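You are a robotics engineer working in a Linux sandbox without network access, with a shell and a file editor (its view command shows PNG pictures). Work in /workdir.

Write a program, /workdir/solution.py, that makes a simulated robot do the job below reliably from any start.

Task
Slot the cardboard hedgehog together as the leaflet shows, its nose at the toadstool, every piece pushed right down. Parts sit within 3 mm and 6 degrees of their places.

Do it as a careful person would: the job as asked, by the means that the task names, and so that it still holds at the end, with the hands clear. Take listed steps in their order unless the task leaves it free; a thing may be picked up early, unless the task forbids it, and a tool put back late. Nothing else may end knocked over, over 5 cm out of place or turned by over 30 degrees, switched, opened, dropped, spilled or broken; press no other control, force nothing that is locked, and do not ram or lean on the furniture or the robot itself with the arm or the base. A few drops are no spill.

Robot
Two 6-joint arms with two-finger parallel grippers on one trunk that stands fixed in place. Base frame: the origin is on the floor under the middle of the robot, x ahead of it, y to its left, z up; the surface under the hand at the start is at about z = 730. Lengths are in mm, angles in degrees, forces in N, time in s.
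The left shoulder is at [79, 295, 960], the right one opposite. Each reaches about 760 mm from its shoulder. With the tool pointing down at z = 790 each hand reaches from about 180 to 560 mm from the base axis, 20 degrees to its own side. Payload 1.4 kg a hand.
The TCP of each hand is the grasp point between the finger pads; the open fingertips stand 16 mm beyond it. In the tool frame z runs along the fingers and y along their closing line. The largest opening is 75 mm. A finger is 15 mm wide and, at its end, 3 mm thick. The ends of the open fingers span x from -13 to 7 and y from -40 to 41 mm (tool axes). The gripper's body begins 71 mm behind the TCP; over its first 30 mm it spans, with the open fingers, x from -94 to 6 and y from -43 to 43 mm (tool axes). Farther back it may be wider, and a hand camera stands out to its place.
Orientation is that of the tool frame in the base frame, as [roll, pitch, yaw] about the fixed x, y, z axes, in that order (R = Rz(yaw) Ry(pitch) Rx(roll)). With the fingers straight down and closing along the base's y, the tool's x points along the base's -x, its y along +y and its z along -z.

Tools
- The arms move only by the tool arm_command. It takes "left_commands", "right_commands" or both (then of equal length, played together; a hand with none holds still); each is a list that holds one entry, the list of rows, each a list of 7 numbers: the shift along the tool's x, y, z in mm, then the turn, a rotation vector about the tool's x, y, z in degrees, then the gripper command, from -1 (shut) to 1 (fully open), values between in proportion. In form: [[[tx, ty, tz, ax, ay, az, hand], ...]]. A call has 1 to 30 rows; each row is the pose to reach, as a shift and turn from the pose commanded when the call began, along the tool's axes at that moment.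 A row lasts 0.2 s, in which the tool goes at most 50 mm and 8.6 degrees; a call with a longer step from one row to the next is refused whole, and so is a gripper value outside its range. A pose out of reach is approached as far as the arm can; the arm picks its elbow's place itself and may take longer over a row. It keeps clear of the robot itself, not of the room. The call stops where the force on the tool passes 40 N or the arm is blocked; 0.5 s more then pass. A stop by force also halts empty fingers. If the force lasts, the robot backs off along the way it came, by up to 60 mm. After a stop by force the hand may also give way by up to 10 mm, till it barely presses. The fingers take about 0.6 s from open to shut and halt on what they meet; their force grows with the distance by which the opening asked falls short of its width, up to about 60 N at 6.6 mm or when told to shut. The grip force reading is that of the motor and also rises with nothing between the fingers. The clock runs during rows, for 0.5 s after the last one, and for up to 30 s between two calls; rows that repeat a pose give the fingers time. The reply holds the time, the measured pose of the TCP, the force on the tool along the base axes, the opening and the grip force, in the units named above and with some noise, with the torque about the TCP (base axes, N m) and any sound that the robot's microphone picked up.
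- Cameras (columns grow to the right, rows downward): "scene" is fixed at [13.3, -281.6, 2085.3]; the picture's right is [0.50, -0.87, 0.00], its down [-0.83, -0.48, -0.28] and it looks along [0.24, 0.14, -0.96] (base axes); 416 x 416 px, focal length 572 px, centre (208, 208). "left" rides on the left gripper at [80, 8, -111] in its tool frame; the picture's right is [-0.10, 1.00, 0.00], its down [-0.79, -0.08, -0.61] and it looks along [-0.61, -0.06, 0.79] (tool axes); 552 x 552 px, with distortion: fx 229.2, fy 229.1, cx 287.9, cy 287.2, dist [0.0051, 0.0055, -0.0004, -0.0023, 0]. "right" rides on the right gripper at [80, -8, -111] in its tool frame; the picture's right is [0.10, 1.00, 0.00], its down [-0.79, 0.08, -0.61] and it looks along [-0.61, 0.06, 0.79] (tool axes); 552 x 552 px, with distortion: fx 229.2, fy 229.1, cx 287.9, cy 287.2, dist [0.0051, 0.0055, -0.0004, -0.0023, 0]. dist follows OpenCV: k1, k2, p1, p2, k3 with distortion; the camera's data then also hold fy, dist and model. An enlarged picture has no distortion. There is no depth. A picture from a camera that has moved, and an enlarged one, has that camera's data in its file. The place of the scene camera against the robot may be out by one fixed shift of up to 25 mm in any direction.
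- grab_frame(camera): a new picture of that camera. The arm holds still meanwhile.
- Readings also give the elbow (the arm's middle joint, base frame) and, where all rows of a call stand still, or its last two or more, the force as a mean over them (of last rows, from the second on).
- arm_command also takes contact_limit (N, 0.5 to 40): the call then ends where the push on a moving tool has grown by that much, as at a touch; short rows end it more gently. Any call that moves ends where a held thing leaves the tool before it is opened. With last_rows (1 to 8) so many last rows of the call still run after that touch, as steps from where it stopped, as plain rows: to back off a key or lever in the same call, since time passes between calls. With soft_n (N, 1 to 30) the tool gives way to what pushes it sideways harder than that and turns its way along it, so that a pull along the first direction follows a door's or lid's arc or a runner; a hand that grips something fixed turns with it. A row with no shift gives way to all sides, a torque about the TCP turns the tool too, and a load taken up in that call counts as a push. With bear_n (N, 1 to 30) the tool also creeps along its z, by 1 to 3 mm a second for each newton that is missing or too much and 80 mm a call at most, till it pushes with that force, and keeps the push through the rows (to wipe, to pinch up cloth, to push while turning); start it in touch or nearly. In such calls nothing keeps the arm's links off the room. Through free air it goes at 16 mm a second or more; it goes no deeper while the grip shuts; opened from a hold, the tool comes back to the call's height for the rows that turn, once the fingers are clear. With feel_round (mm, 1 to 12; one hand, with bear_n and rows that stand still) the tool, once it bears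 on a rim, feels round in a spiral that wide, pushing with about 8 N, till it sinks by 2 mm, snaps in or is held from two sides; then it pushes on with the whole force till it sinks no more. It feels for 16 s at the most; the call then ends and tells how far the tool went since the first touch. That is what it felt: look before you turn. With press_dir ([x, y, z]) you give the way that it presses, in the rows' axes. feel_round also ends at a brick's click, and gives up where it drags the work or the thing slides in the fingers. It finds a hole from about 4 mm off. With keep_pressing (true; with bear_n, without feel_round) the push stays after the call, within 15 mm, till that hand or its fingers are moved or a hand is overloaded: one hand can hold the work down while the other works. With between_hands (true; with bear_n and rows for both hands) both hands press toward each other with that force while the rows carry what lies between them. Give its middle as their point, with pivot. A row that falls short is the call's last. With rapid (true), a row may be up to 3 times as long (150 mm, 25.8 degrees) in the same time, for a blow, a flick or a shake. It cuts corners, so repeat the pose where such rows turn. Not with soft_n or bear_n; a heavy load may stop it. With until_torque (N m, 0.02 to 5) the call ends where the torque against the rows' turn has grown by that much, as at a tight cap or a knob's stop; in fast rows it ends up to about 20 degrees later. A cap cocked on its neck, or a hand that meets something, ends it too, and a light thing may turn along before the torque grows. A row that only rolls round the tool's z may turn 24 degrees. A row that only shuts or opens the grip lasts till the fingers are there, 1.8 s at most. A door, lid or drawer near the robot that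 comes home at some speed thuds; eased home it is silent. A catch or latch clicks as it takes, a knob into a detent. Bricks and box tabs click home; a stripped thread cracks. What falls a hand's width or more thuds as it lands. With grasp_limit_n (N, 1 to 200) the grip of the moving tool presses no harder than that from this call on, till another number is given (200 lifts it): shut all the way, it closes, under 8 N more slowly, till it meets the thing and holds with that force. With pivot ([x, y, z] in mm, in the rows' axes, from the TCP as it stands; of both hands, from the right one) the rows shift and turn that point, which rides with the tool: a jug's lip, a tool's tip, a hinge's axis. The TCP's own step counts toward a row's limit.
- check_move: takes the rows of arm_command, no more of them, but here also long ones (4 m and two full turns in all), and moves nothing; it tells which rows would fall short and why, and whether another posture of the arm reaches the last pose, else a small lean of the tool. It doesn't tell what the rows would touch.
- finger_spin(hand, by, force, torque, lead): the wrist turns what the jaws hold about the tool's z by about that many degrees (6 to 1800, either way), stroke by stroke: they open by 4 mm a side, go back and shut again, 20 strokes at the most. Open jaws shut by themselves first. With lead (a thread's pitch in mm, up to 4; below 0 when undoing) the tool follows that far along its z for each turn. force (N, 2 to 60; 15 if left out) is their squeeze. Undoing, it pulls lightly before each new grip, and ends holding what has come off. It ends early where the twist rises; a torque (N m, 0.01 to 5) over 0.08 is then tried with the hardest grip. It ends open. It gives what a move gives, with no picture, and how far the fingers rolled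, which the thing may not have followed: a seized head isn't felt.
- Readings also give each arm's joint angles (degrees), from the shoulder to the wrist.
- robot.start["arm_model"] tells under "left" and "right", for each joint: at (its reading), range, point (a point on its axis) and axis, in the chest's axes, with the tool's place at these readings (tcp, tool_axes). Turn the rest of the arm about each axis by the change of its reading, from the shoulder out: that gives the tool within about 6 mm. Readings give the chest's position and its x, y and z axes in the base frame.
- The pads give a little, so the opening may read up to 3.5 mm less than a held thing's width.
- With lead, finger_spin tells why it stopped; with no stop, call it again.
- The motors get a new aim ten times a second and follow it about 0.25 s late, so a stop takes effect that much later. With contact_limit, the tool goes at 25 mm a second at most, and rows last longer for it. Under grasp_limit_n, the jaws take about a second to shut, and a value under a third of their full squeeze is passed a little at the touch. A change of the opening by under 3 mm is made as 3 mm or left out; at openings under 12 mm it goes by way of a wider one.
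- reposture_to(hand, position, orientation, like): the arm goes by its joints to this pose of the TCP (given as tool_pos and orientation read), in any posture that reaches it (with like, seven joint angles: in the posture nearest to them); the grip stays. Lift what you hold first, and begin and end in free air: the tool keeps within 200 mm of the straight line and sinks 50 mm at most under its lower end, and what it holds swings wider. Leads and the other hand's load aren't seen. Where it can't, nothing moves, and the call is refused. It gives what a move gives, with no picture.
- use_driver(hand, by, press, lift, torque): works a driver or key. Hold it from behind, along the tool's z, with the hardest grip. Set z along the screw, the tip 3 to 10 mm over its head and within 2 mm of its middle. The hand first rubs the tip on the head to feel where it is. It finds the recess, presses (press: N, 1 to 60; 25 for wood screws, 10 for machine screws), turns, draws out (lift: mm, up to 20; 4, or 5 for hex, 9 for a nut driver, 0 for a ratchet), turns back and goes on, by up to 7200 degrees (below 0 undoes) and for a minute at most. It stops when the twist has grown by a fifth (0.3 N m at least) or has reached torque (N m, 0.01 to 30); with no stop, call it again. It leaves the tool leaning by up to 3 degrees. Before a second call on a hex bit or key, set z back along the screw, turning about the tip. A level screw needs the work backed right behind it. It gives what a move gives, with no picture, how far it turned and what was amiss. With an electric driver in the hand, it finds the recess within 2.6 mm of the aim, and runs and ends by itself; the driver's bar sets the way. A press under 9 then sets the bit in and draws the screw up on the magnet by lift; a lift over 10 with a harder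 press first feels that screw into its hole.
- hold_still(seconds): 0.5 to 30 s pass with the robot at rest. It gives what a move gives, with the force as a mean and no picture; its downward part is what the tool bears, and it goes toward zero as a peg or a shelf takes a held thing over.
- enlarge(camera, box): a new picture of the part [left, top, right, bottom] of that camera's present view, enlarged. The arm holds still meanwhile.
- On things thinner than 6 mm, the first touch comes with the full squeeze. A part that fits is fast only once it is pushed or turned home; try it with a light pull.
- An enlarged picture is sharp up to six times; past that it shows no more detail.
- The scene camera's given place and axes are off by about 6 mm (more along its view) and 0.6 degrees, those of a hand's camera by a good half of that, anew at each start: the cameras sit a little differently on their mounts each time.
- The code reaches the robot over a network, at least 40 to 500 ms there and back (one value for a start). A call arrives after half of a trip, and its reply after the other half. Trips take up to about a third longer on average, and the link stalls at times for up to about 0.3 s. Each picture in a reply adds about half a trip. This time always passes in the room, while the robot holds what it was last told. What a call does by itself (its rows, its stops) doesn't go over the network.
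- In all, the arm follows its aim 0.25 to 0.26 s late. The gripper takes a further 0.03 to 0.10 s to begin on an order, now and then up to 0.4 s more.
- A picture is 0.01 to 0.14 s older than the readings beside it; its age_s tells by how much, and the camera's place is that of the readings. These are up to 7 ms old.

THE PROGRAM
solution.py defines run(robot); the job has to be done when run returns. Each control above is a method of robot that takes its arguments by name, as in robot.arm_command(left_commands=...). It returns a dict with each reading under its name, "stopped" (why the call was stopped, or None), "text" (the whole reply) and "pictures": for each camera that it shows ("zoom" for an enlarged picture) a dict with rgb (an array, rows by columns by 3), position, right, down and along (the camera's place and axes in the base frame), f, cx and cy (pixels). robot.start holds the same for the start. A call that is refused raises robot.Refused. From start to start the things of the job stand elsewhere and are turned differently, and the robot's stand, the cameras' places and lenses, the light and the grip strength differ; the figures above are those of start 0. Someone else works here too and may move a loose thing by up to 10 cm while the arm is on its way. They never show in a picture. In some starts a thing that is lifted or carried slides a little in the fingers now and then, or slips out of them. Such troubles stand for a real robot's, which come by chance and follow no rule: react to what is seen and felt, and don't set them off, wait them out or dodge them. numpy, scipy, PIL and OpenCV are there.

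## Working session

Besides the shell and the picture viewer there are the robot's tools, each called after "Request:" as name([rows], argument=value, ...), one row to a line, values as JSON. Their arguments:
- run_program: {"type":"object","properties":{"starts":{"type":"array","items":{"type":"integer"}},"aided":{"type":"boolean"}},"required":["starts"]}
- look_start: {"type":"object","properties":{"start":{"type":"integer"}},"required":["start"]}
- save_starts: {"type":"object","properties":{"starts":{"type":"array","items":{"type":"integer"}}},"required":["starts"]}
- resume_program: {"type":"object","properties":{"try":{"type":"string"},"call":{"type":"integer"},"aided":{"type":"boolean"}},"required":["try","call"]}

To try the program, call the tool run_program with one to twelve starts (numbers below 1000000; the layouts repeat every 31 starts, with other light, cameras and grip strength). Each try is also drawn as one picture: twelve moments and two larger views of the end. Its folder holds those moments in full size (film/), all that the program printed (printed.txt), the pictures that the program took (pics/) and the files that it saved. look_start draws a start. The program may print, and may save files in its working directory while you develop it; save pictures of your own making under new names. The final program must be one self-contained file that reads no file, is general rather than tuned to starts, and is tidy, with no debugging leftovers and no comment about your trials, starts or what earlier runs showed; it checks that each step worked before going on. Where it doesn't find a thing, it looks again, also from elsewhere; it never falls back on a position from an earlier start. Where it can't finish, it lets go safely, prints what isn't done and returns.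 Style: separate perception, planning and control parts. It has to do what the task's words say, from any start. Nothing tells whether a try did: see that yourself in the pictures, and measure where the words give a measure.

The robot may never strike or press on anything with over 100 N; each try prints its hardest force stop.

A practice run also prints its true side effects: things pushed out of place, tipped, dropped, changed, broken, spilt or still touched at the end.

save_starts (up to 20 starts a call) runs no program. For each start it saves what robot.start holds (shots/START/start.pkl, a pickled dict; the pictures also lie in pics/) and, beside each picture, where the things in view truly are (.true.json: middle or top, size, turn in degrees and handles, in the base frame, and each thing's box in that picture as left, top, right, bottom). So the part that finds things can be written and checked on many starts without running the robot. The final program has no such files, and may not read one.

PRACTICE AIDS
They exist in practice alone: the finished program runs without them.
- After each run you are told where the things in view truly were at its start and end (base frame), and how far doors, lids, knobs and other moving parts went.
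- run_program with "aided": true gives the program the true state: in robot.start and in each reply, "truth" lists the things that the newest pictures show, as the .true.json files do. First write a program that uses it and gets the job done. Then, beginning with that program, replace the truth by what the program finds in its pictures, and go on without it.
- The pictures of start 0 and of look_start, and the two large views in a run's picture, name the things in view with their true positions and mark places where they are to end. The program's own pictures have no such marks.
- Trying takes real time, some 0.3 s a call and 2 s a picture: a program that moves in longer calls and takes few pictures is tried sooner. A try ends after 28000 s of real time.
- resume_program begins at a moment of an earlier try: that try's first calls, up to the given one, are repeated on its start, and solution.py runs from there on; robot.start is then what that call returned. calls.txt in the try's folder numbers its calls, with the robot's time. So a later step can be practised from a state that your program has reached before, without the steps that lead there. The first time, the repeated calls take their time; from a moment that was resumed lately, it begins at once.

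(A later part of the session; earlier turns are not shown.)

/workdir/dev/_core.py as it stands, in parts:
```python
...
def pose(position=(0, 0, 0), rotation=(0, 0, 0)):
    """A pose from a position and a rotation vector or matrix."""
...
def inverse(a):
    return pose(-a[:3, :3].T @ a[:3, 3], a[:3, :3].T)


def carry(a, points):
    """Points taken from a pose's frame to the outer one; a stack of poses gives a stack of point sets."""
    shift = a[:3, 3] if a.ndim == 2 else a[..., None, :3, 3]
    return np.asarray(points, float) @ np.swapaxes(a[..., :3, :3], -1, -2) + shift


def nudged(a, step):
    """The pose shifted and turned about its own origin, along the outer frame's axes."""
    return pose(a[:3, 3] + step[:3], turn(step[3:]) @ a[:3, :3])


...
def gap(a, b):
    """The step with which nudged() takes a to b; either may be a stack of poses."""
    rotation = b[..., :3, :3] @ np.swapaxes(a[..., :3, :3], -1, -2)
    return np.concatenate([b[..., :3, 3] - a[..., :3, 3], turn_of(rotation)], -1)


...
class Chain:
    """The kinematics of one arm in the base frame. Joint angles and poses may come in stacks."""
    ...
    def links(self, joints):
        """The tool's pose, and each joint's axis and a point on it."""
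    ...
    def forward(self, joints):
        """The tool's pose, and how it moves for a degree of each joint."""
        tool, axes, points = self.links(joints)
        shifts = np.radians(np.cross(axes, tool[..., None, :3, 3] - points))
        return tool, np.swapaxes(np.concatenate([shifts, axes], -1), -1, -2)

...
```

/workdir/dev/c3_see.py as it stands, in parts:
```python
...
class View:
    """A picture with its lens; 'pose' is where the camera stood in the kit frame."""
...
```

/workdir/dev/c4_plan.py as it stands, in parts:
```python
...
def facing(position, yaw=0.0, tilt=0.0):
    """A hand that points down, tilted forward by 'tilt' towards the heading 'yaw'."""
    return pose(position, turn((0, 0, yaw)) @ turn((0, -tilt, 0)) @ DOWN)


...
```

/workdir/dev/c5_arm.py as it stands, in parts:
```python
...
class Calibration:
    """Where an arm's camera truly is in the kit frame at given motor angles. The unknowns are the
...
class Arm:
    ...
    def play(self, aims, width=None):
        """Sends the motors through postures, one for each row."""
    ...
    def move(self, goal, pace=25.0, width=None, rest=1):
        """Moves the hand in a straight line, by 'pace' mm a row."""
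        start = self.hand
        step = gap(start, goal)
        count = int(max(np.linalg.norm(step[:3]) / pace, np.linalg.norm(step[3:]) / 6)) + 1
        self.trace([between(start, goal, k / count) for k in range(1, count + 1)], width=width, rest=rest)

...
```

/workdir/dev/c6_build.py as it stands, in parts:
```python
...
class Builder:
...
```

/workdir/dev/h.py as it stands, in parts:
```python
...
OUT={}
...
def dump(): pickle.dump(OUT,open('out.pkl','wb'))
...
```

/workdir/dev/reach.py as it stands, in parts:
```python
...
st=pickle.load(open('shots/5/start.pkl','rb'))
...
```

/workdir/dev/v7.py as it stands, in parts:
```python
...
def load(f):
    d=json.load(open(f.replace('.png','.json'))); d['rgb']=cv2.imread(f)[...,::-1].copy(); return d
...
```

```bash
cd /workdir && cat dev/c6_build.py dev/h.py dev/t3.py dev/show.py dev/mk.sh
```

```text
# ======================================================================================
# Control: the job
# ======================================================================================

AROUND_PLINTH = rectangle(-15, 0, 85, 140, 10)
LEAN = 8.0


class Piece:
    def __init__(self, name, place):
        self.name, self.shape, self.pose = name, SHAPES[name], place
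        self.seated = False


class Scene:
    """What is known of the things on the mat. The plinth is loose, and the seated pieces move with it."""

    def __init__(self):
        self.pieces, self.holders = [], []
        self.plinth, self.plinth_spread = np.eye(4), np.array([0.2, 0.2, 0.1])

    def on_mat(self, but=None):
        return self.holders + [(piece.shape, piece.pose) for piece in self.pieces if piece is not but]

    def things(self, but=None):
        return [(PLINTH, self.plinth)] + self.on_mat(but)

    def move_plinth(self, place, spread):
        for piece in self.pieces:
            if piece.seated:
                piece.pose = place @ inverse(self.plinth) @ piece.pose
        self.plinth, self.plinth_spread = place, np.hypot(spread, [0.08, 0.08, 0.04])

    def doubt_plinth(self, distance):
        self.plinth_spread = np.hypot(self.plinth_spread, np.array([1, 1, 0.4]) * distance)


class Builder:
    def __init__(self, robot, kit):
        self.arms = [Arm(robot, side, kit) for side in ("left", "right")]
        self.scene = Scene()

    def other(self, arm):
        return self.arms[arm is self.arms[0]]

    def hands(self):
        return [part for arm in self.arms for part in hand_parts(arm.hand, arm.opening)]

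    def look(self, arm, doubt=4, focus=None):
        """Takes a picture, and corrects the arm's calibration and the plinth's place by it."""
        scene, view = self.scene, arm.picture(focus)
        guess = view.pose
        fix = locate_camera(view, doubt, scene.plinth, scene.plinth_spread, scene.on_mat() + self.hands())
        LOG(arm.side, 'look', gap(guess, view.pose).round(1), np.array(fix.rim), np.array(fix.grid), gap(np.eye(4), fix.plinth)[[0,1,5]].round(2), fix.spread.round(2))
        OUT.setdefault('looks',[]).append((arm.side,arm.joints,arm.aim,arm.heading,view.pose,arm.force,fix.rim,fix.grid))
        arm.calibration.learn(arm.joints, view.pose)
        scene.move_plinth(fix.plinth, fix.spread)
        return view

    def look_at_plinth(self, arm, doubt=4):
        return self.look(arm, doubt, carry(self.scene.plinth, AROUND_PLINTH))

    def go(self, arm, posture, width=None, piece=None):
        """Takes an arm to a posture, round the things and the other arm."""
        body = hand_points(max(arm.opening, width or 0))
        if piece:
            body = np.r_[body, carry(inverse(arm.hand) @ piece.pose, piece.shape.rim_points(5))]
        path = plan_route(arm, posture, body, self.scene.things(but=piece), self.other(arm))
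        if path is None:
            raise Trouble(f"the {arm.side} arm finds no free way")
        arm.travel(path, width)

    def measure(self, piece, arms, spread):
        """Refines a piece's pose by close-ups; gives the share of its outline that each showed."""
        corners = carry(piece.pose, piece.shape.rim_points(20))
        sights = [(arm.picture(corners), self.scene.things(but=piece) + self.hands()) for arm in arms]
        before = piece.pose
        piece.pose, error, shares = locate_piece(piece.shape, sights, piece.pose, spread)
        LOG('measure', piece.name, gap(before, piece.pose).round(1), error.round(2), np.round(shares, 2))
        for k,(v,bl) in enumerate(sights): keep(f'{len(OUT):03d}_{piece.name}',v,(piece.name,piece.pose))
        return shares


class Fitting:
    """The way of one piece from its holder to its seat: one arm carries it while the other watches."""

    def __init__(self, builder, plan):
        self.builder, self.scene = builder, builder.scene
        self.piece, self.seat, self.arm, self.grip = plan.piece, plan.seat, plan.arm, plan.grip
        self.watcher = builder.other(plan.arm)

    @property
    def target(self):
        return self.scene.plinth @ self.seat.pose

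    def offset(self):
        """Where the held piece is in its seat's frame, as the hand tells it."""
        self.piece.pose = self.arm.hand @ inverse(self.grip)
        return gap(np.eye(4), inverse(self.target) @ self.piece.pose)

    def sense(self, doubt=4):
        self.offset()
        self.builder.look(self.arm, doubt)
        LOG('  at', self.offset().round(1), self.arm.force)
        return self.offset()

    def steer(self, keys):
        """Takes the held piece through (pose, force) pairs in its seat's frame."""
        self.arm.trace([self.target @ place @ self.grip for place, _ in keys],
                       [self.target[:3, :3] @ force for _, force in keys], inverse(self.grip)[:3, 3])
        LOG('  steered', self.offset().round(1), self.arm.force)
        return self.offset()

    def post_watcher(self, sweep):
        """Stands the idle arm where it sees the piece go in and keeps clear of the working arm's postures 'sweep'."""
        watcher, shape, things = self.watcher, self.piece.shape, self.scene.things(but=self.piece)
        hover = raised(self.target, self.seat.depth + 16)
        subjects = [(shape, hover, things + hand_parts(hover @ self.grip, CARD)), (shape, self.target, things)]
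        for posture in plan_posts(watcher, subjects, self.scene.things(), self.arm, sweep)[:6]:
            path = plan_route(watcher, posture, hand_points(watcher.opening), self.scene.things(), self.arm)
            if path is not None:
                watcher.travel(path, width=OPEN_TO_LEAVE)
                LOG('post', watcher.side, watcher.hand[:3,3].round(), watcher.hand[:3,2].round(2), watcher.joints.round())
                return True
        return False

    def take(self):
        """Picks the piece out of its holder."""
        builder, arm, piece = self.builder, self.arm, self.piece
        builder.go(arm, arm.posture(raised(piece.pose, 45) @ self.grip)[0], OPEN_TO_TAKE)
        builder.look(arm, 8)
        builder.measure(piece, [arm], [2, 2, 0.3, 1.5, 0.3, 1.5])
        arm.move(raised(piece.pose, 8) @ self.grip, pace=10)
        builder.look(arm)
        arm.move(piece.pose @ self.grip, pace=4)
        arm.grip(0)
        if not 2.5 < arm.opening < 6.5:
            raise Trouble(f"the fingers missed the {piece.name}")
        builder.look(arm)
        LOG('took', gap(self.grip, inverse(piece.pose) @ arm.hand).round(1), arm.opening)
        self.grip = held_flat(inverse(piece.pose) @ arm.hand)
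        arm.move(raised(arm.hand, 25), pace=5)
        self.offset()

    def check_grip(self, doubt):
        """Measures how the piece sits in the fingers, and where the plinth is."""
        self.scene.doubt_plinth(1.0)
        self.builder.look_at_plinth(self.watcher, doubt)
        self.sense(doubt)
        self.builder.measure(self.piece, [self.watcher, self.arm], [2, 0.5, 2, 0.3, 2, 0.3])
        self.grip = inverse(self.piece.pose) @ self.arm.hand

    def enter_tabs(self):
        """Tabs have no lead-in across the card. So the piece leans, dips one edge into the slot, slides that
        edge on to the slot's wall, where it drops in, and only then stands up."""
        depth, body, things = self.seat.depth, hand_points(CARD), self.scene.things(but=self.piece)

        def leaning(way, y, z, lean=LEAN):
            return pose((0, y, z), (-way * lean, 0, 0))

        def room(way):
            hand = self.target @ leaning(way, 0, depth - 4) @ self.grip
            ease = self.arm.posture(hand)[1]
            return clearance(carry(hand, body), things) + min(ease, 10) + ease / 100

        way = max((1, -1), key=room)
        self.arm.move(self.target @ leaning(way, -2 * way, depth + 5) @ self.grip, pace=4)
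        self.sense()
        at = self.steer([(leaning(way, -2 * way, depth + z), (0, 0, push)) for z, push in ((3, 0), (1, 0), (0, -1), (0, -1.5))]
                        + [(leaning(way, way * (4 * k - 2), depth - 2 * k), (0, 0.5 * way * k, -1.5)) for k in (0.25, 0.5, 0.75, 1)])
        for push in np.arange(1.0, 3.1, 0.6):
            if at[2] < depth - 2.5:
                break
            at = self.steer([(leaning(way, 2 * way, depth - 2), (0, way * (push + extra), -1.5)) for extra in (-0.3, 0)])
        else:
            return at
        return self.steer([(leaning(way, at[1] - way * k, at[2] * (1 - k), LEAN * (1 - k)), (0, 0, -2 - k))
                           for k in np.linspace(0.1, 1, 6)])

    def enter_slots(self):
        """Crossing slots have flared mouths, which guide the piece on its way straight down."""
        depth = self.seat.depth
        self.arm.move(raised(self.target, depth + 5) @ self.grip, pace=4)
        self.sense()
        at = self.steer([(pose((0, 0, z)), (0, 0, 0)) for z in np.linspace(depth + 2, depth / 4, 9)])
        if at[2] > depth / 4 + 3:
            at = self.steer([(pose((3 * np.cos(a), 3 * np.sin(a), at[2] - 3)), (0, 0, -1)) for a in np.radians(np.arange(0, 721, 60))]
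                            + [(pose((0, 0, at[2] - 3)), (0, 0, -1))])
        return at

    def push_home(self, at):
        """Pushes the piece down where it has entered; tells whether it sits right down."""
        self.steer([(pose((*at[:2], at[2] * k)), (0, 0, -2)) for k in (0.75, 0.5, 0.25, 0)]
                   + [(pose((*at[:2], 0)), (0, 0, -push)) for push in (4, 7, 7)])
        self.scene.doubt_plinth(2.0)
        at = self.sense()
        self.steer([(pose(at[:3]), (0, 0, -push)) for push in (4, 2, 1)])
        return at[2] < 1.2 and np.abs(at[:2]).max() < 2.5

    def let_go(self):
        things = self.scene.things(but=self.piece)
        width = max((OPEN_TO_LEAVE, 16, 20), key=lambda w: min((w - CARD) / 2, clearance(carry(self.arm.hand, hand_points(w)), things)))
        self.arm.grip(width)
        self.arm.move(raised(self.arm.hand, 45), pace=7)
        self.piece.pose, self.piece.seated = self.target, True
        self.scene.doubt_plinth(1.0)
        self.builder.look_at_plinth(self.watcher)
        self.builder.measure(self.piece, [self.watcher], [1, 1, 2, 1, 1, 0.5])

    def run(self):
        builder, arm, piece, depth = self.builder, self.arm, self.piece, self.seat.depth
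        stations = [piece.pose, raised(piece.pose, 60), raised(self.target, depth + 40), self.target]
        stations = arm.posture(np.array(stations) @ self.grip)[0]
        posted = self.post_watcher(joint_path([arm.joints, stations[1], *stations], 8))
        if not posted:
            builder.go(self.watcher, self.watcher.parking)
        self.take()
        builder.go(arm, arm.posture(raised(self.target, depth + 16) @ self.grip)[0], piece=piece)
        if not posted and not self.post_watcher(joint_path([arm.joints, stations[-1]], 8)):
            raise Trouble("there is no place to watch from")
        for attempt in range(4):
            self.check_grip(8)
            at = self.enter_tabs() if self.seat.pose[2, 3] < PLINTH_TOP else self.enter_slots()
            if at[2] < depth / 2 and self.push_home(at):
                return self.let_go()
            LOG('RETRY')
            self.scene.doubt_plinth(3.0)
            arm.move(raised(arm.hand, depth + 14 - self.offset()[2]), pace=4)
        raise Trouble(f"the {piece.name} won't go in")


def held_flat(grip):
    """The grip with the piece lying flat between the pads."""
    across = grip[:3, 1] * np.sign(grip[1, 1])
    return pose(grip[:3, 3] * (1, 0, 1), turn(np.degrees(np.cross(across, (0, 1, 0)))) @ grip[:3, :3])

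import pickle, glob, os, time
np.set_printoptions(suppress=True,linewidth=170)
class Tap:
    def __init__(s,robot,n=0): s.r=robot; s.n=n; s.start=robot.start; s.Refused=robot.Refused
    def __getattr__(s,name):
        if name.startswith('__') or name=='r': raise AttributeError(name)
        f=getattr(s.r,name)
        def g(**k):
            s.n+=1
            return f(**k)
        return g
    def __getstate__(s): return dict(n=s.n)
def checkpoint(name,tap,state):
    import copyreg
    for c in list(globals().values()):
        if isinstance(c,type) and c.__module__==Tap.__module__: pass
    class P(pickle.Pickler):
        def persistent_id(self,o):
            if isinstance(o,type) and globals().get(o.__name__) is o: return ('cls',o.__name__)
            if isinstance(o,Slab):
                for k,v in SHAPES.items():
                    if v is o: return ('shape',k)
    P(open(f'ck_{name}.pkl','wb')).dump((tap,state)); print('CK',name,'call',tap.n)
def restore(robot,path):
    class U(pickle.Unpickler):
        def persistent_load(self,p): return globals()[p[1]] if p[0]=='cls' else SHAPES[p[1]]
    tap,state=U(open(path,'rb')).load(); tap.r=robot; tap.start=robot.start; tap.Refused=robot.Refused
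    return tap,state
OUT={}
def keep(name,v,extra=None):
    OUT[name]=dict(rgb=v.rgb.astype(np.uint8),pose=v.pose,focal=v.focal,centre=v.centre,dist=v.distortion,extra=extra)
def dump(): pickle.dump(OUT,open('out.pkl','wb'))
View0={}
def watch(o,point,size):
    px=View0[o.side].project(np.array(point))[0]; h=size*229/np.linalg.norm(point-View0[o.side].pose[:3,3])/2
    return o.zoom([px[0]-h,px[1]-h,px[0]+h,px[1]+h])
KP=np.radians([80,80,80,10,10,10])*1000
def give(a,q,hand,point,force):
    tool,J=a.chain.forward(q)
    M=np.cross(np.asarray(point)-hand[:3,3],force)
    return (np.degrees(J[:3].T@np.asarray(force,float))+J[3:].T@M)/KP
def LOG(*a): print(*a)
HOME=[('leg arch',25,310,0),('leg arch',25,-310,0),('flank',-125,0,90),('flank',-180,0,90),('ears',25,265,0),('yellow rib',25,220,0),('orange rib',25,175,0),('nose',25,-175,0),('orange rib',25,-220,0),
('toadstool',-140,310,0),('red rib',-140,265,0),('brown rib',-140,175,0),('red rib',-140,-175,0),('yellow rib',-140,-220,0),('brown rib',-140,-265,0),('apple',-140,-310,0)]
def run(robot):
    if RESUME:
        robot,(b,first)=restore(robot,RESUME)
    else:
        robot=Tap(robot); first=0
        b=Builder(robot,pose((475,-50,750)))
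        for n,x,y,a in HOME:
            b.scene.pieces.append(Piece(n,pose((x,y,0),(0,0,a)))); b.scene.holders.append((HOLDERS[n],pose((x,y,0),(0,0,a))))
        L,R=b.arms
        R.move(facing((-150,-250,210),0,0))
        for a,s in ((L,1),(R,-1)):
            a.move(facing((-110,150*s,190),0,0)); b.look(a,25)
            a.move(facing((-60,60*s,130),0,10)); b.look(a,12)
            fo=carry(a.hand,finger_edges(75)[0]); sh=[(a.picture(fo),a.opening)]
            a.grip(24); sh.append((a.picture(fo),a.opening))
            F,q=locate_fingers(sh,a.fingers); print(gap(np.eye(4),inverse(a.fingers)@F).round(2),q); a.fingers=F
            a.move(facing((-110,200*s,190),0,0))
    try:
      for k,seats in enumerate(LEAFLET):
        if k<first: continue
        checkpoint(str(k),robot,(b,k))
        for plan in plan_step([p for p in b.scene.pieces if p.name==seats[0].name],seats,b.arms,b.scene):
            print('=====',plan.piece.name,plan.arm.side,round(plan.score,1),carry(plan.grip,(0,0,16)).round(),plan.grip[:3,2].round(2))
            Fitting(b,plan).run()
    finally: dump()
RESUME=None
import sys; sys.path.insert(0,'/workdir/dev')
from util import *
run=sys.argv[1] if os.path.isdir(sys.argv[1]) else lastrun(); out=pickle.load(open(run+'/out.pkl','rb')); ks=list(out); print(ks)
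sel=[ks[int(a)] for a in sys.argv[2:]]
ims=[]
for k in sel:
    v=mkview(out[k]); n,T=v.extra[:2]; im=draw(v,SHAPES[n],T); cv2.putText(im,k,(5,20),0,.6,(255,255,255)); ims.append(im)
save('pics/m.png',tile(ims,3))
#!/bin/bash
cd /workdir; cat dev/c[0-9]_*.py "$@" > solution.py; python3 -m py_compile solution.py
```

View /workdir/runs/016_start5/film.png

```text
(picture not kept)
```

```bash
cd /workdir && cat dev/util.py; ls runs/016_start5/pics | wc -l; ls runs/016_start5/pics | tail -50; python3 dev/show.py runs/016_start5 0 2>&1 | head -5
```

```text
import glob, pickle, sys, os, json
import numpy as np, cv2
np.set_printoptions(suppress=True,linewidth=170)
src=''.join(open(f).read() for f in sorted(glob.glob('/workdir/dev/c[0-9]_*.py')))
open('/workdir/dev/_core.py','w').write(src)
sys.path.insert(0,'/workdir/dev')
from _core import *
def mkview(d):
    v=View(dict(rgb=d['rgb'],right=[1,0,0],down=[0,1,0],along=[0,0,1],position=[0,0,0],f=d['focal'][0],fy=d['focal'][1],cx=d['centre'][0]+.5,cy=d['centre'][1]+.5,dist=d['dist']))
    v.pose=d['pose']; v.extra=d.get('extra'); return v
def save(path,im): cv2.imwrite(path,np.ascontiguousarray(np.clip(im,0,255).astype(np.uint8)[...,::-1]))
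def rect(v,T,u0,u1,v0,v1,res,axes=(0,2),off=0,gain=1.5,du=10):
    a,b=np.meshgrid(u0+(np.arange(int((u1-u0)/res))+.5)*res,v1-(np.arange(int((v1-v0)/res))+.5)*res)
    X=np.full(a.shape+(3,),float(off)); X[...,axes[0]]=a; X[...,axes[1]]=b
    px,ok=v.project(carry(T,X)); px[~ok]=-10
    im=cv2.remap(v.rgb,px.astype(np.float32),None,cv2.INTER_CUBIC)
    im=np.ascontiguousarray((255*np.clip(im/255,0,1)**(1/gain)).astype(np.uint8))
    if du:
      for u in range(-400,400,du):
        x=int(round((u-u0)/res-.5))
        if 0<=x<im.shape[1]: im[::4,x]=(0,255,255); cv2.putText(im,str(u),(x+2,10),0,0.33,(255,255,255))
        y=int(round((v1-u)/res-.5))
        if 0<=y<im.shape[0]: im[y,::4]=(0,255,255); cv2.putText(im,str(u),(0,y-2),0,0.33,(255,255,255))
    return im
def tile(ims,cols):
    h=max(i.shape[0] for i in ims);w=max(i.shape[1] for i in ims)
    W=np.zeros((h*((len(ims)+cols-1)//cols),w*cols,3),np.uint8)
    for k,i in enumerate(ims): W[k//cols*h:k//cols*h+i.shape[0],k%cols*w:k%cols*w+i.shape[1]]=np.clip(i,0,255)
    return W
def lastrun(k=1): return sorted(glob.glob('/workdir/runs/*/'))[-k]
def draw(v,slab,T,scale=1,gamma=.6,seen=None,r=None):
    im=cv2.resize((255*(v.rgb/255)**gamma).astype(np.uint8),None,fx=scale,fy=scale,interpolation=cv2.INTER_CUBIC)
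    P=lambda q:tuple((((q+.5)*scale-.5)*16).round().astype(int))
    for (p,d),col in zip(piece_edges(slab,carry(inverse(T),v.pose[:3,3]),1.5),((0,255,255),(255,0,255))):
        for q in v.project(carry(T,p))[0]:
            if np.abs(q).max()<3000: cv2.circle(im,P(q),8,col,-1,cv2.LINE_AA,4)
    if seen:
        k=0
        for s in seen:
            rr=r[k:k+len(s[1])];k+=len(s[1])
            if s[0] is v:
                for q,e in zip(s[2],rr): cv2.circle(im,P(q),12,(255,255,0) if abs(e)<2 else (255,0,0),-1,cv2.LINE_AA,4)
    return im
402
412_right.json
412_right.png
415_zoom.json
415_zoom.png
416_right.json
416_right.png
417_zoom.json
417_zoom.png
418_zoom.json
418_zoom.png
420_right.json
420_right.png
423_right.json
423_right.png
426_zoom.json
426_zoom.png
427_right.json
427_right.png
428_zoom.json
428_zoom.png
429_zoom.json
429_zoom.png
431_right.json
431_right.png
435_right.json
435_right.png
438_zoom.json
438_zoom.png
439_right.json
439_right.png
440_zoom.json
440_zoom.png
441_zoom.json
441_zoom.png
443_right.json
443_right.png
446_right.json
446_right.png
449_zoom.json
449_zoom.png
450_right.json
450_right.png
451_zoom.json
451_zoom.png
452_zoom.json
452_zoom.png
454_right.json
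454_right.png
458_right.json
458_right.png
['looks', '001_leg arch', '002_leg arch', '003_leg arch', '004_leg arch', '005_leg arch', '006_leg arch', '007_leg arch', '008_leg arch', '009_flank', '010_flank', '011_flank', '012_flank', '013_flank', '014_flank', '015_flank', '016_flank', '017_brown rib', '018_brown rib', '019_brown rib', '020_brown rib', '021_brown rib', '022_brown rib', '023_brown rib', '024_brown rib', '025_brown rib', '026_brown rib', '027_red rib', '028_red rib', '029_red rib', '030_red rib', '031_red rib', '032_red rib', '033_red rib', '034_red rib', '035_orange rib', '036_orange rib', '037_orange rib', '038_orange rib', '039_orange rib', '040_orange rib', '041_orange rib', '042_orange rib', '043_orange rib', '044_orange rib', '045_yellow rib', '046_yellow rib', '047_yellow rib', '048_yellow rib', '049_yellow rib', '050_yellow rib', '051_yellow rib', '052_yellow rib', '053_yellow rib', '054_yellow rib', '055_nose', '056_nose', '057_nose', '058_nose', '059_nose', '060_nose', '061_nose', '062_nose', '063_nose']
Traceback (most recent call last):
  File "/workdir/dev/show.py", line 7, in <module>
    v=mkview(out[k]); n,T=v.extra[:2]; im=draw(v,SHAPES[n],T); cv2.putText(im,k,(5,20),0,.6,(255,255,255)); ims.append(im)
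  File "/workdir/dev/util.py", line 9, in mkview
```

View /workdir/pics/leaf.png

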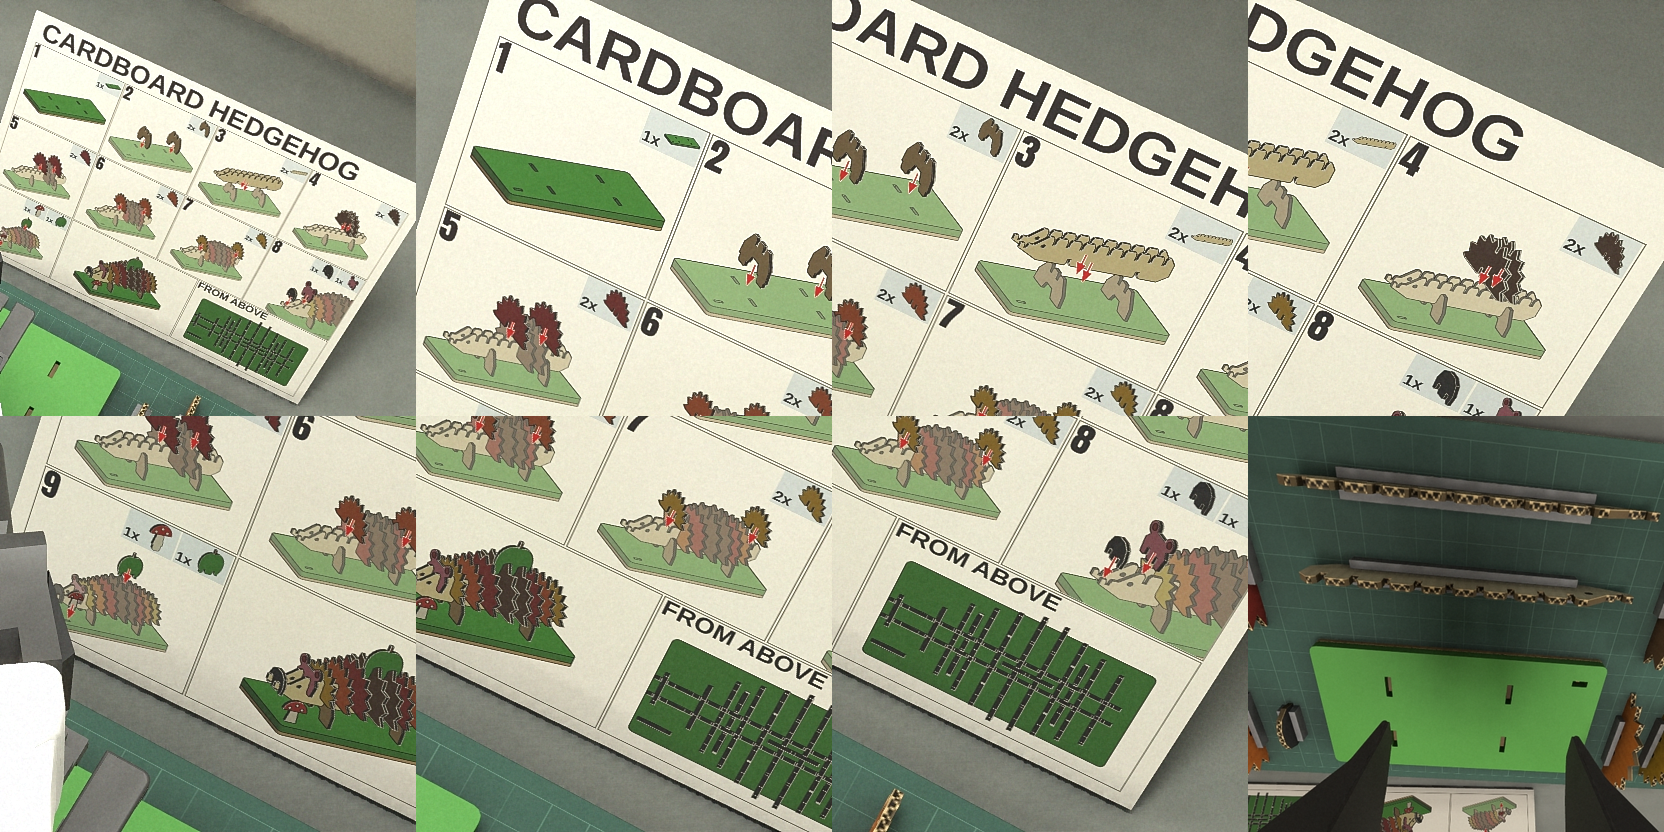

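```bash
cd /workdir && python3 dev/show.py runs/016_start5 50 54 56 58 60 62 >/dev/null
```

```text
(no output)
```

View /workdir/pics/m.png

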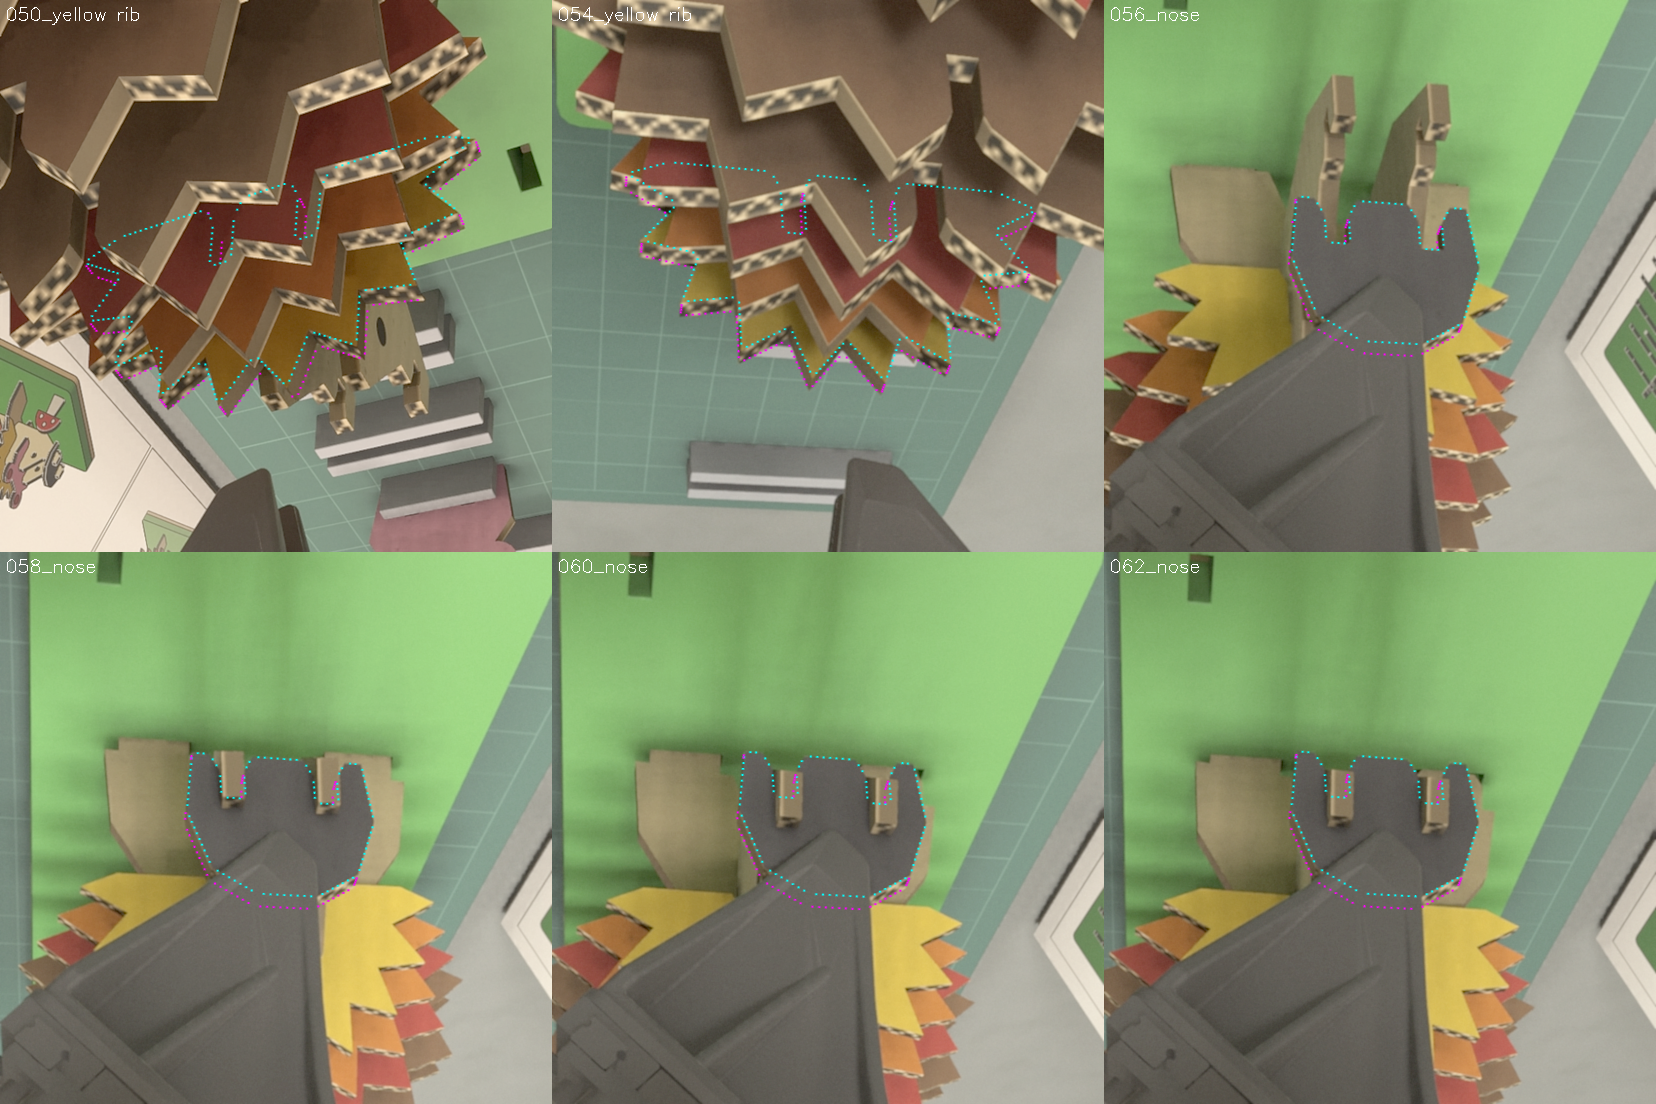

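```bash
cd /workdir; cat > dev/bl.py <<'EOF'
import sys; sys.path.insert(0,'/workdir/dev')
from util import *
from scipy.optimize import least_squares
out=pickle.load(open(sys.argv[1]+'/out.pkl','rb')); st=pickle.load(open('shots/5/start.pkl','rb'))
for side in ('left','right'):
    ch=Chain(st,side); L=[l for l in out['looks'] if l[0]==side and l[7][1]>150]
    Q=np.array([l[1] for l in L]);A=np.array([l[2] for l in L]);H=np.array([l[3] for l in L]);C=np.array([l[4] for l in L]);F=np.array([l[5] for l in L])
    free=np.abs(A-Q).max(1)<1.2
    v=View(st['pictures'][side]); rot=Rotation.from_euler("xyz", st[side + "_orientation"], degrees=True).as_matrix()
    mount=inverse(pose(st[side+'_tool_pos'],rot))@v.reported; kit=pose((475,-50,750))
    tool,axes,pts=ch.links(Q)
    def grav(k):
        t=0
        for m,p in ((1.2,carry(tool,np.array([[-20,0,-110.]]))[:,0]),(0.5,pts[:,3]),(0.6,pts[:,2])):
            if k==1 or (k==2 and m!=0.6) or m==1.2: t=t+m*(np.cross(p-pts[:,k],[0,0,-9.8e-3])*axes[:,k]).sum(1)
        return t
    G=np.stack([0*Q[:,0]]+[grav(k) for k in range(1,6)],1)
    def res(x,mode):
        q=Q+x[:6]
        if mode>=1: q=q+x[18:24]*np.clip(H*10,-1,1)
        if mode>=2: q=q+x[24:30]*G+x[30:36]*np.clip(G*20,-1,1)
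        return gap(inverse(nudged(kit,x[12:18]))@ch.links(q)[0]@nudged(mount,x[6:12]),C)
    sp=np.r_[Calibration.SPREAD,np.full(18,.5)]
    for mode in (0,1,2):
        r=least_squares(lambda x:np.r_[(res(x,mode)[free]*[1,1,1,5,5,5]).ravel()/.5,x/sp],np.zeros(36),loss='soft_l1')
        print(side,mode,free.sum(),res(r.x,mode)[free].std(0).round(2),r.x[:6].round(2),r.x[18:24].round(2),r.x[24:30].round(2),r.x[30:].round(2))
    x=r.x.copy(); x[18:24]=0; e=res(x,2); J=ch.forward(Q)[1]
    lever=np.cross([0,0,-1],(kit@C)[:,:3,3]-pts[:,0])*np.sign(axes[0,0,2])*-1
    d=np.degrees((e[:,:3]*lever).sum(1)/(lever**2).sum(1))
    if len(sys.argv)>2:
      for k in range(len(Q))[:45]: print(Q[k,0].round(2),(A-Q)[k,0].round(2),H[k,0].round(2),'play',d[k].round(2),(e[k,:3]-np.radians(d[k])*lever[k]).round(1),free[k])
EOF
python3 dev/bl.py runs/016_start5 v
```

```text
left 0 43 [0.43 0.57 0.36 0.07 0.08 0.09] [-0.49  0.6   0.51  1.58 -1.25 -0.2 ] [0. 0. 0. 0. 0. 0.] [0. 0. 0. 0. 0. 0.] [0. 0. 0. 0. 0. 0.]
left 1 43 [0.39 0.51 0.35 0.07 0.08 0.09] [-0.5   0.63  0.47  1.6  -1.25 -0.2 ] [-0.05  0.   -0.01 -0.   -0.04 -0.02] [0. 0. 0. 0. 0. 0.] [0. 0. 0. 0. 0. 0.]
left 2 43 [0.37 0.39 0.19 0.03 0.03 0.08] [-0.48 -0.05  0.45  1.58 -1.24 -0.22] [-0.05  0.    0.01  0.   -0.02 -0.02] [0.   0.07 0.03 0.15 0.4  0.01] [ 0.   -0.    0.03  0.07  0.02  0.14]
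29.94 0.13 1.0 play -0.19 [ 0.9 -0.7  0.1] True
38.89 0.17 1.0 play -0.19 [ 0.1 -0.1 -0. ] True
5.75 -0.21 -1.0 play 0.14 [-0.1  0.   0.1] True
5.43 -0.25 -1.0 play 0.15 [-0.1  0.   0.1] True
5.48 -0.13 -0.98 play 0.05 [ 0.  -0.   0.3] True
36.64 -0.03 1.0 play 0.02 [-0.4  0.4  0. ] True
33.52 -0.22 -1.0 play 0.09 [ 0.1 -0.1 -0.2] True
36.18 -0.06 0.96 play 0.01 [-0.3  0.3  1. ] False
29.41 -0.18 -1.0 play 0.08 [-0.3  0.1 -0.1] True
29.38 -0.15 -1.0 play 0.07 [-0.2  0.1 -0. ] True
25.15 -0.21 -1.0 play 0.01 [ 0.1 -0.  -0.2] True
25.14 -0.2 -1.0 play -0.0 [-0.   0.  -0.3] True
19.45 -0.32 -1.0 play 0.07 [ 0.  -0.   0.3] True
19.42 -0.29 -1.0 play 0.05 [ 0.  -0.   0.3] True
38.97 0.25 1.0 play -0.06 [ 0. -0.  0.] True
39.09 0.23 1.0 play 0.01 [-0.1  0.1  0. ] True
39.25 0.02 0.99 play -0.04 [-0.   0.  -0.1] True
32.3 -0.26 -1.0 play 0.06 [ 0.1 -0.  -0.2] True
32.29 -0.25 -1.0 play 0.02 [-0.2  0.1 -0.2] True
32.28 -0.24 -1.0 play 0.0 [-0.1  0.  -0.2] True
20.98 -0.11 -1.0 play -0.02 [-0.2  0.1 -0.4] True
21.3 -0.0 -0.93 play -0.12 [-0.1  0.1 -0.1] True
21.17 -0.21 -1.0 play -0.0 [-0.  0.  0.] True
43.74 0.05 1.0 play -0.16 [ 0.  -0.1 -0.2] True
43.47 -0.08 0.9 play 0.08 [-0.1  0.1 -0.5] True
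43.6 -0.06 0.89 play -0.15 [ 0.2 -0.2  1.2] False
35.5 -0.16 -1.0 play 0.04 [-0.  0. -0.] True
35.48 -0.15 -1.0 play 0.04 [ 0.  -0.   0.1] True
26.89 0.01 -1.0 play 0.14 [-0.3  0.1 -0. ] True
27.23 0.2 -0.71 play -0.09 [-0.1  0.1  0.1] True
27.66 0.03 -0.49 play -0.11 [-0.4  0.2 -0.1] True
38.44 -0.19 -1.0 play 0.09 [-0.  0.  0.] True
38.43 -0.18 -1.0 play 0.03 [-0.  0. -0.] True
38.42 -0.17 -1.0 play -0.01 [ 0. -0. -0.] True
17.07 -0.09 -1.0 play 0.2 [ 0.  -0.   0.4] True
16.93 -0.08 -1.0 play 0.2 [ 0.1 -0.   0. ] True
17.27 0.08 -0.83 play -0.05 [ 0.2 -0.1  0.2] True
36.75 0.04 1.0 play -0.13 [-0.2  0.1 -0.1] True
36.42 -0.2 0.71 play 0.11 [-0.1  0.1 -0.1] True
35.98 -0.07 0.47 play 0.02 [ 0.2 -0.2  1.3] False
36.15 0.09 0.61 play -0.02 [-0.   0.  -0.2] True
36.43 0.14 0.79 play -0.1 [-0.2  0.2 -0.2] True
36.43 0.08 0.78 play -0.1 [-0.1  0.1  1.1] False
-0.16 0.01 -1.0 play 0.06 [0.  0.  0.2] True
-0.18 0.03 -1.0 play 0.05 [-0.2 -0.   0.2] True
right 0 61 [0.43 0.61 0.35 0.08 0.14 0.11] [-0.11  0.55  0.08  0.28  0.16  1.3 ] [0. 0. 0. 0. 0. 0.] [0. 0. 0. 0. 0. 0.] [0. 0. 0. 0. 0. 0.]
right 1 61 [0.43 0.52 0.31 0.05 0.13 0.1 ] [-0.09  0.54 -0.01  0.36  0.22  1.3 ] [-0.07 -0.01 -0.03  0.01 -0.1  -0.02] [0. 0. 0. 0. 0. 0.] [0. 0. 0. 0. 0. 0.]
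right 2 61 [0.32 0.52 0.21 0.04 0.04 0.1 ] [-0.08 -0.14  0.12  0.3   0.27  1.35] [-0.05 -0.01  0.    0.   -0.05  0.  ] [-0.    0.07  0.01  0.3   0.21  0.  ] [-0.   -0.01  0.01  0.03  0.04  0.04]
16.25 -0.01 1.0 play -0.17 [ 0.4  0.2 -0.2] True
28.38 -0.04 1.0 play -0.09 [ 0.2  0.1 -0. ] True
18.38 -0.12 1.0 play -0.13 [-0.3 -0.  -0.1] True
18.4 -0.14 1.0 play -0.12 [-0.3 -0.  -0.1] True
-7.33 -0.19 -1.0 play 0.06 [-0.   0.  -0.1] True
-7.6 -0.2 -1.0 play 0.11 [ 0.1 -0.  -0.2] True
-7.6 -0.07 -0.99 play -0.02 [ 0.1 -0.  -0.2] True
23.4 -0.03 1.0 play -0.14 [-0.  -0.   0.3] True
19.69 -0.2 -1.0 play 0.12 [ 0.1  0.1 -0.1] True
23.19 0.07 1.0 play -0.07 [0.2 0.1 1. ] False
40.63 0.07 1.0 play -0.17 [ 0.1  0.1 -0. ] True
40.48 -0.19 0.9 play -0.01 [-0.  -0.   0.1] True
40.33 -0.16 0.84 play 0.07 [-0. -0. -0.] True
29.87 -0.31 -1.0 play 0.1 [-0.  -0.   0.2] True
29.67 -0.24 -1.0 play 0.1 [-0.  -0.   0.1] True
30.06 -0.12 -0.87 play -0.11 [0.3 0.1 1.2] False
48.49 0.01 1.0 play -0.26 [0.2 0.1 0.1] True
48.41 0.02 0.99 play -0.11 [ 0.   0.  -0.2] True
48.33 -0.22 0.95 play -0.06 [0.  0.  0.2] True
32.97 -0.28 -1.0 play 0.07 [-0.1 -0.   0.3] True
32.7 -0.14 -1.0 play 0.06 [0.  0.  0.3] True
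33.16 0.04 -0.87 play -0.18 [0.1 0.  1.2] False
2.04 -0.23 -1.0 play 0.01 [ 0.2 -0.   0. ] True
2.02 -0.21 -1.0 play 0.0 [ 0.2 -0.   0.1] True
-3.28 -0.03 -1.0 play 0.05 [ 0.  -0.  -0.2] True
-2.85 0.06 -0.74 play -0.01 [-0.1  0.   0.1] True
-2.98 -0.19 -0.81 play 0.09 [-0.   0.   0.1] True
27.56 0.04 1.0 play -0.07 [ 0.1  0.1 -0.1] True
28.01 0.05 1.0 play -0.11 [0.1 0.1 0.1] True
28.04 0.12 0.69 play -0.16 [0.  0.  1.7] False
27.79 0.03 0.65 play 0.06 [0.3 0.2 0.2] True
27.13 -0.12 0.12 play 0.14 [ 0.1  0.1 -0.2] True
27.11 -0.07 0.03 play 0.1 [0.4 0.2 0.9] False
11.17 -0.27 -1.0 play 0.03 [-0.2 -0.  -0.1] True
11.17 -0.27 -1.0 play 0.02 [-0. -0.  0.] True
14.87 -0.03 1.0 play -0.05 [-0.  -0.   0.1] True
15.18 -0.05 1.0 play -0.05 [0. 0. 0.] True
14.98 -0.32 0.73 play 0.13 [-0.  -0.   0.1] True
24.62 -0.0 1.0 play -0.12 [-0.1 -0.1  0. ] True
24.32 -0.09 0.86 play 0.13 [ 0.  0. -0.] True
24.02 -0.03 0.76 play 0.15 [-0.  -0.   1.3] False
9.28 -0.15 -1.0 play 0.02 [0.3 0.  0.2] True
9.26 -0.14 -1.0 play -0.0 [0.2 0.  0.1] True
3.72 -0.16 -1.0 play 0.07 [-0.2 -0.   0.1] True
3.96 0.03 -0.95 play -0.15 [0.  0.  0.1] True
```

```bash
cd /workdir && cat > dev/bl2.py <<'EOF'
import sys; sys.path.insert(0,'/workdir/dev')
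from util import *
out=pickle.load(open(sys.argv[1]+'/out.pkl','rb'))
for side in ('left','right'):
    L=[l for l in out['looks'] if l[0]==side]
    Q=np.array([l[1] for l in L]);A=np.array([l[2] for l in L]);H=np.array([l[3] for l in L])
    free=np.abs(A-Q).max(1)<1.2
    new=np.r_[True,np.abs(np.diff(A,axis=0)).max(1)>0]
    for j in range(6):
        for s in (1,-1):
            m=free&new&(H[:,j]*s>0.99); d=(A-Q)[m,j]
            print(side,j,s,m.sum(),np.percentile(d,[10,50,90]).round(2) if m.sum() else '',end=' | ')
        print()
EOF
python3 dev/bl2.py runs/016_start5; sed -n 100,125p runs/016_start5/calls.txt | cut -c1-150
```

```text
left 0 1 10 [0.01 0.13 0.23] | left 0 -1 16 [-0.25 -0.19 -0.04] | 
left 1 1 21 [0.22 0.4  0.5 ] | left 1 -1 10 [-0.18 -0.02  0.12] | 
left 2 1 26 [-0.33 -0.07  0.38] | left 2 -1 11 [-0.57 -0.16  0.06] | 
left 3 1 8 [-0.2   0.01  0.42] | left 3 -1 26 [-0.53 -0.17  0.07] | 
left 4 1 17 [0.   0.24 0.46] | left 4 -1 8 [-0.41 -0.18 -0.1 ] | 
left 5 1 17 [-0.06  0.13  0.29] | left 5 -1 8 [-0.38 -0.23 -0.02] | 
right 0 1 15 [-0.05  0.01  0.08] | right 0 -1 15 [-0.27 -0.19 -0.06] | 
right 1 1 36 [0.12 0.27 0.39] | right 1 -1 12 [-0.84 -0.43  0.06] | 
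right 2 1 36 [-0.22  0.07  0.39] | right 2 -1 14 [-0.5  -0.04  0.2 ] | 
right 3 1 11 [-0.51 -0.04  0.41] | right 3 -1 39 [-0.47 -0.11  0.17] | 
right 4 1 20 [-0.01  0.11  0.3 ] | right 4 -1 12 [-0.5  -0.29 -0.23] | 
right 5 1 20 [-0.13  0.06  0.26] | right 5 -1 14 [-0.47 -0.31 -0.13] | 
100 154.5 s enlarge
101 156.5 s arm_command
102 156.7 s grab_frame
103 158.3 s arm_command
104 160.3 s arm_command
105 160.5 s grab_frame
106 162.9 s arm_command
107 166.1 s arm_command
108 166.3 s enlarge
109 166.8 s grab_frame
110 167.2 s enlarge
111 167.6 s enlarge
112 169.6 s arm_command
113 169.8 s grab_frame
114 172.8 s arm_command
115 175.1 s arm_command
116 175.4 s grab_frame
117 177.1 s arm_command
118 178.9 s arm_command
119 181.3 s arm_command
120 181.6 s enlarge
121 182.0 s enlarge
122 187.2 s arm_command
123 192.0 s arm_command
124 192.2 s grab_frame
125 192.7 s enlarge
```

```bash
cd /workdir && cat > dev/t4.py <<'EOF'
def run(robot):
    b=Builder(robot,pose((475,0,750))); L,R=b.arms
    R.move(facing((-150,-250,210),0,0)); L.move(facing((-150,250,210),0,0))
    rng=np.random.default_rng(0); log=[]
    for a,s in ((R,-1),):
        a.move(facing((0,30*s,170),0,15))
        a0=a.aim.copy()
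        seq=list(np.arange(0,1.21,.1))+list(np.arange(1.1,-1.21,-.1))+list(np.arange(-1.0,0.81,.2))+list(np.arange(.6,-.81,-.2))
        for d in seq:
            a.play([a0+d]*2); log.append((a.aim,a.joints))
        for k in range(60):
            a.play([a.aim*.8+a0*.2+rng.normal(0,.4,6)]*2); log.append((a.aim,a.joints))
    OUT['log']=np.array(log); dump()
EOF
dev/mk.sh dev/h.py dev/t4.py
```

```text
(no output)
```

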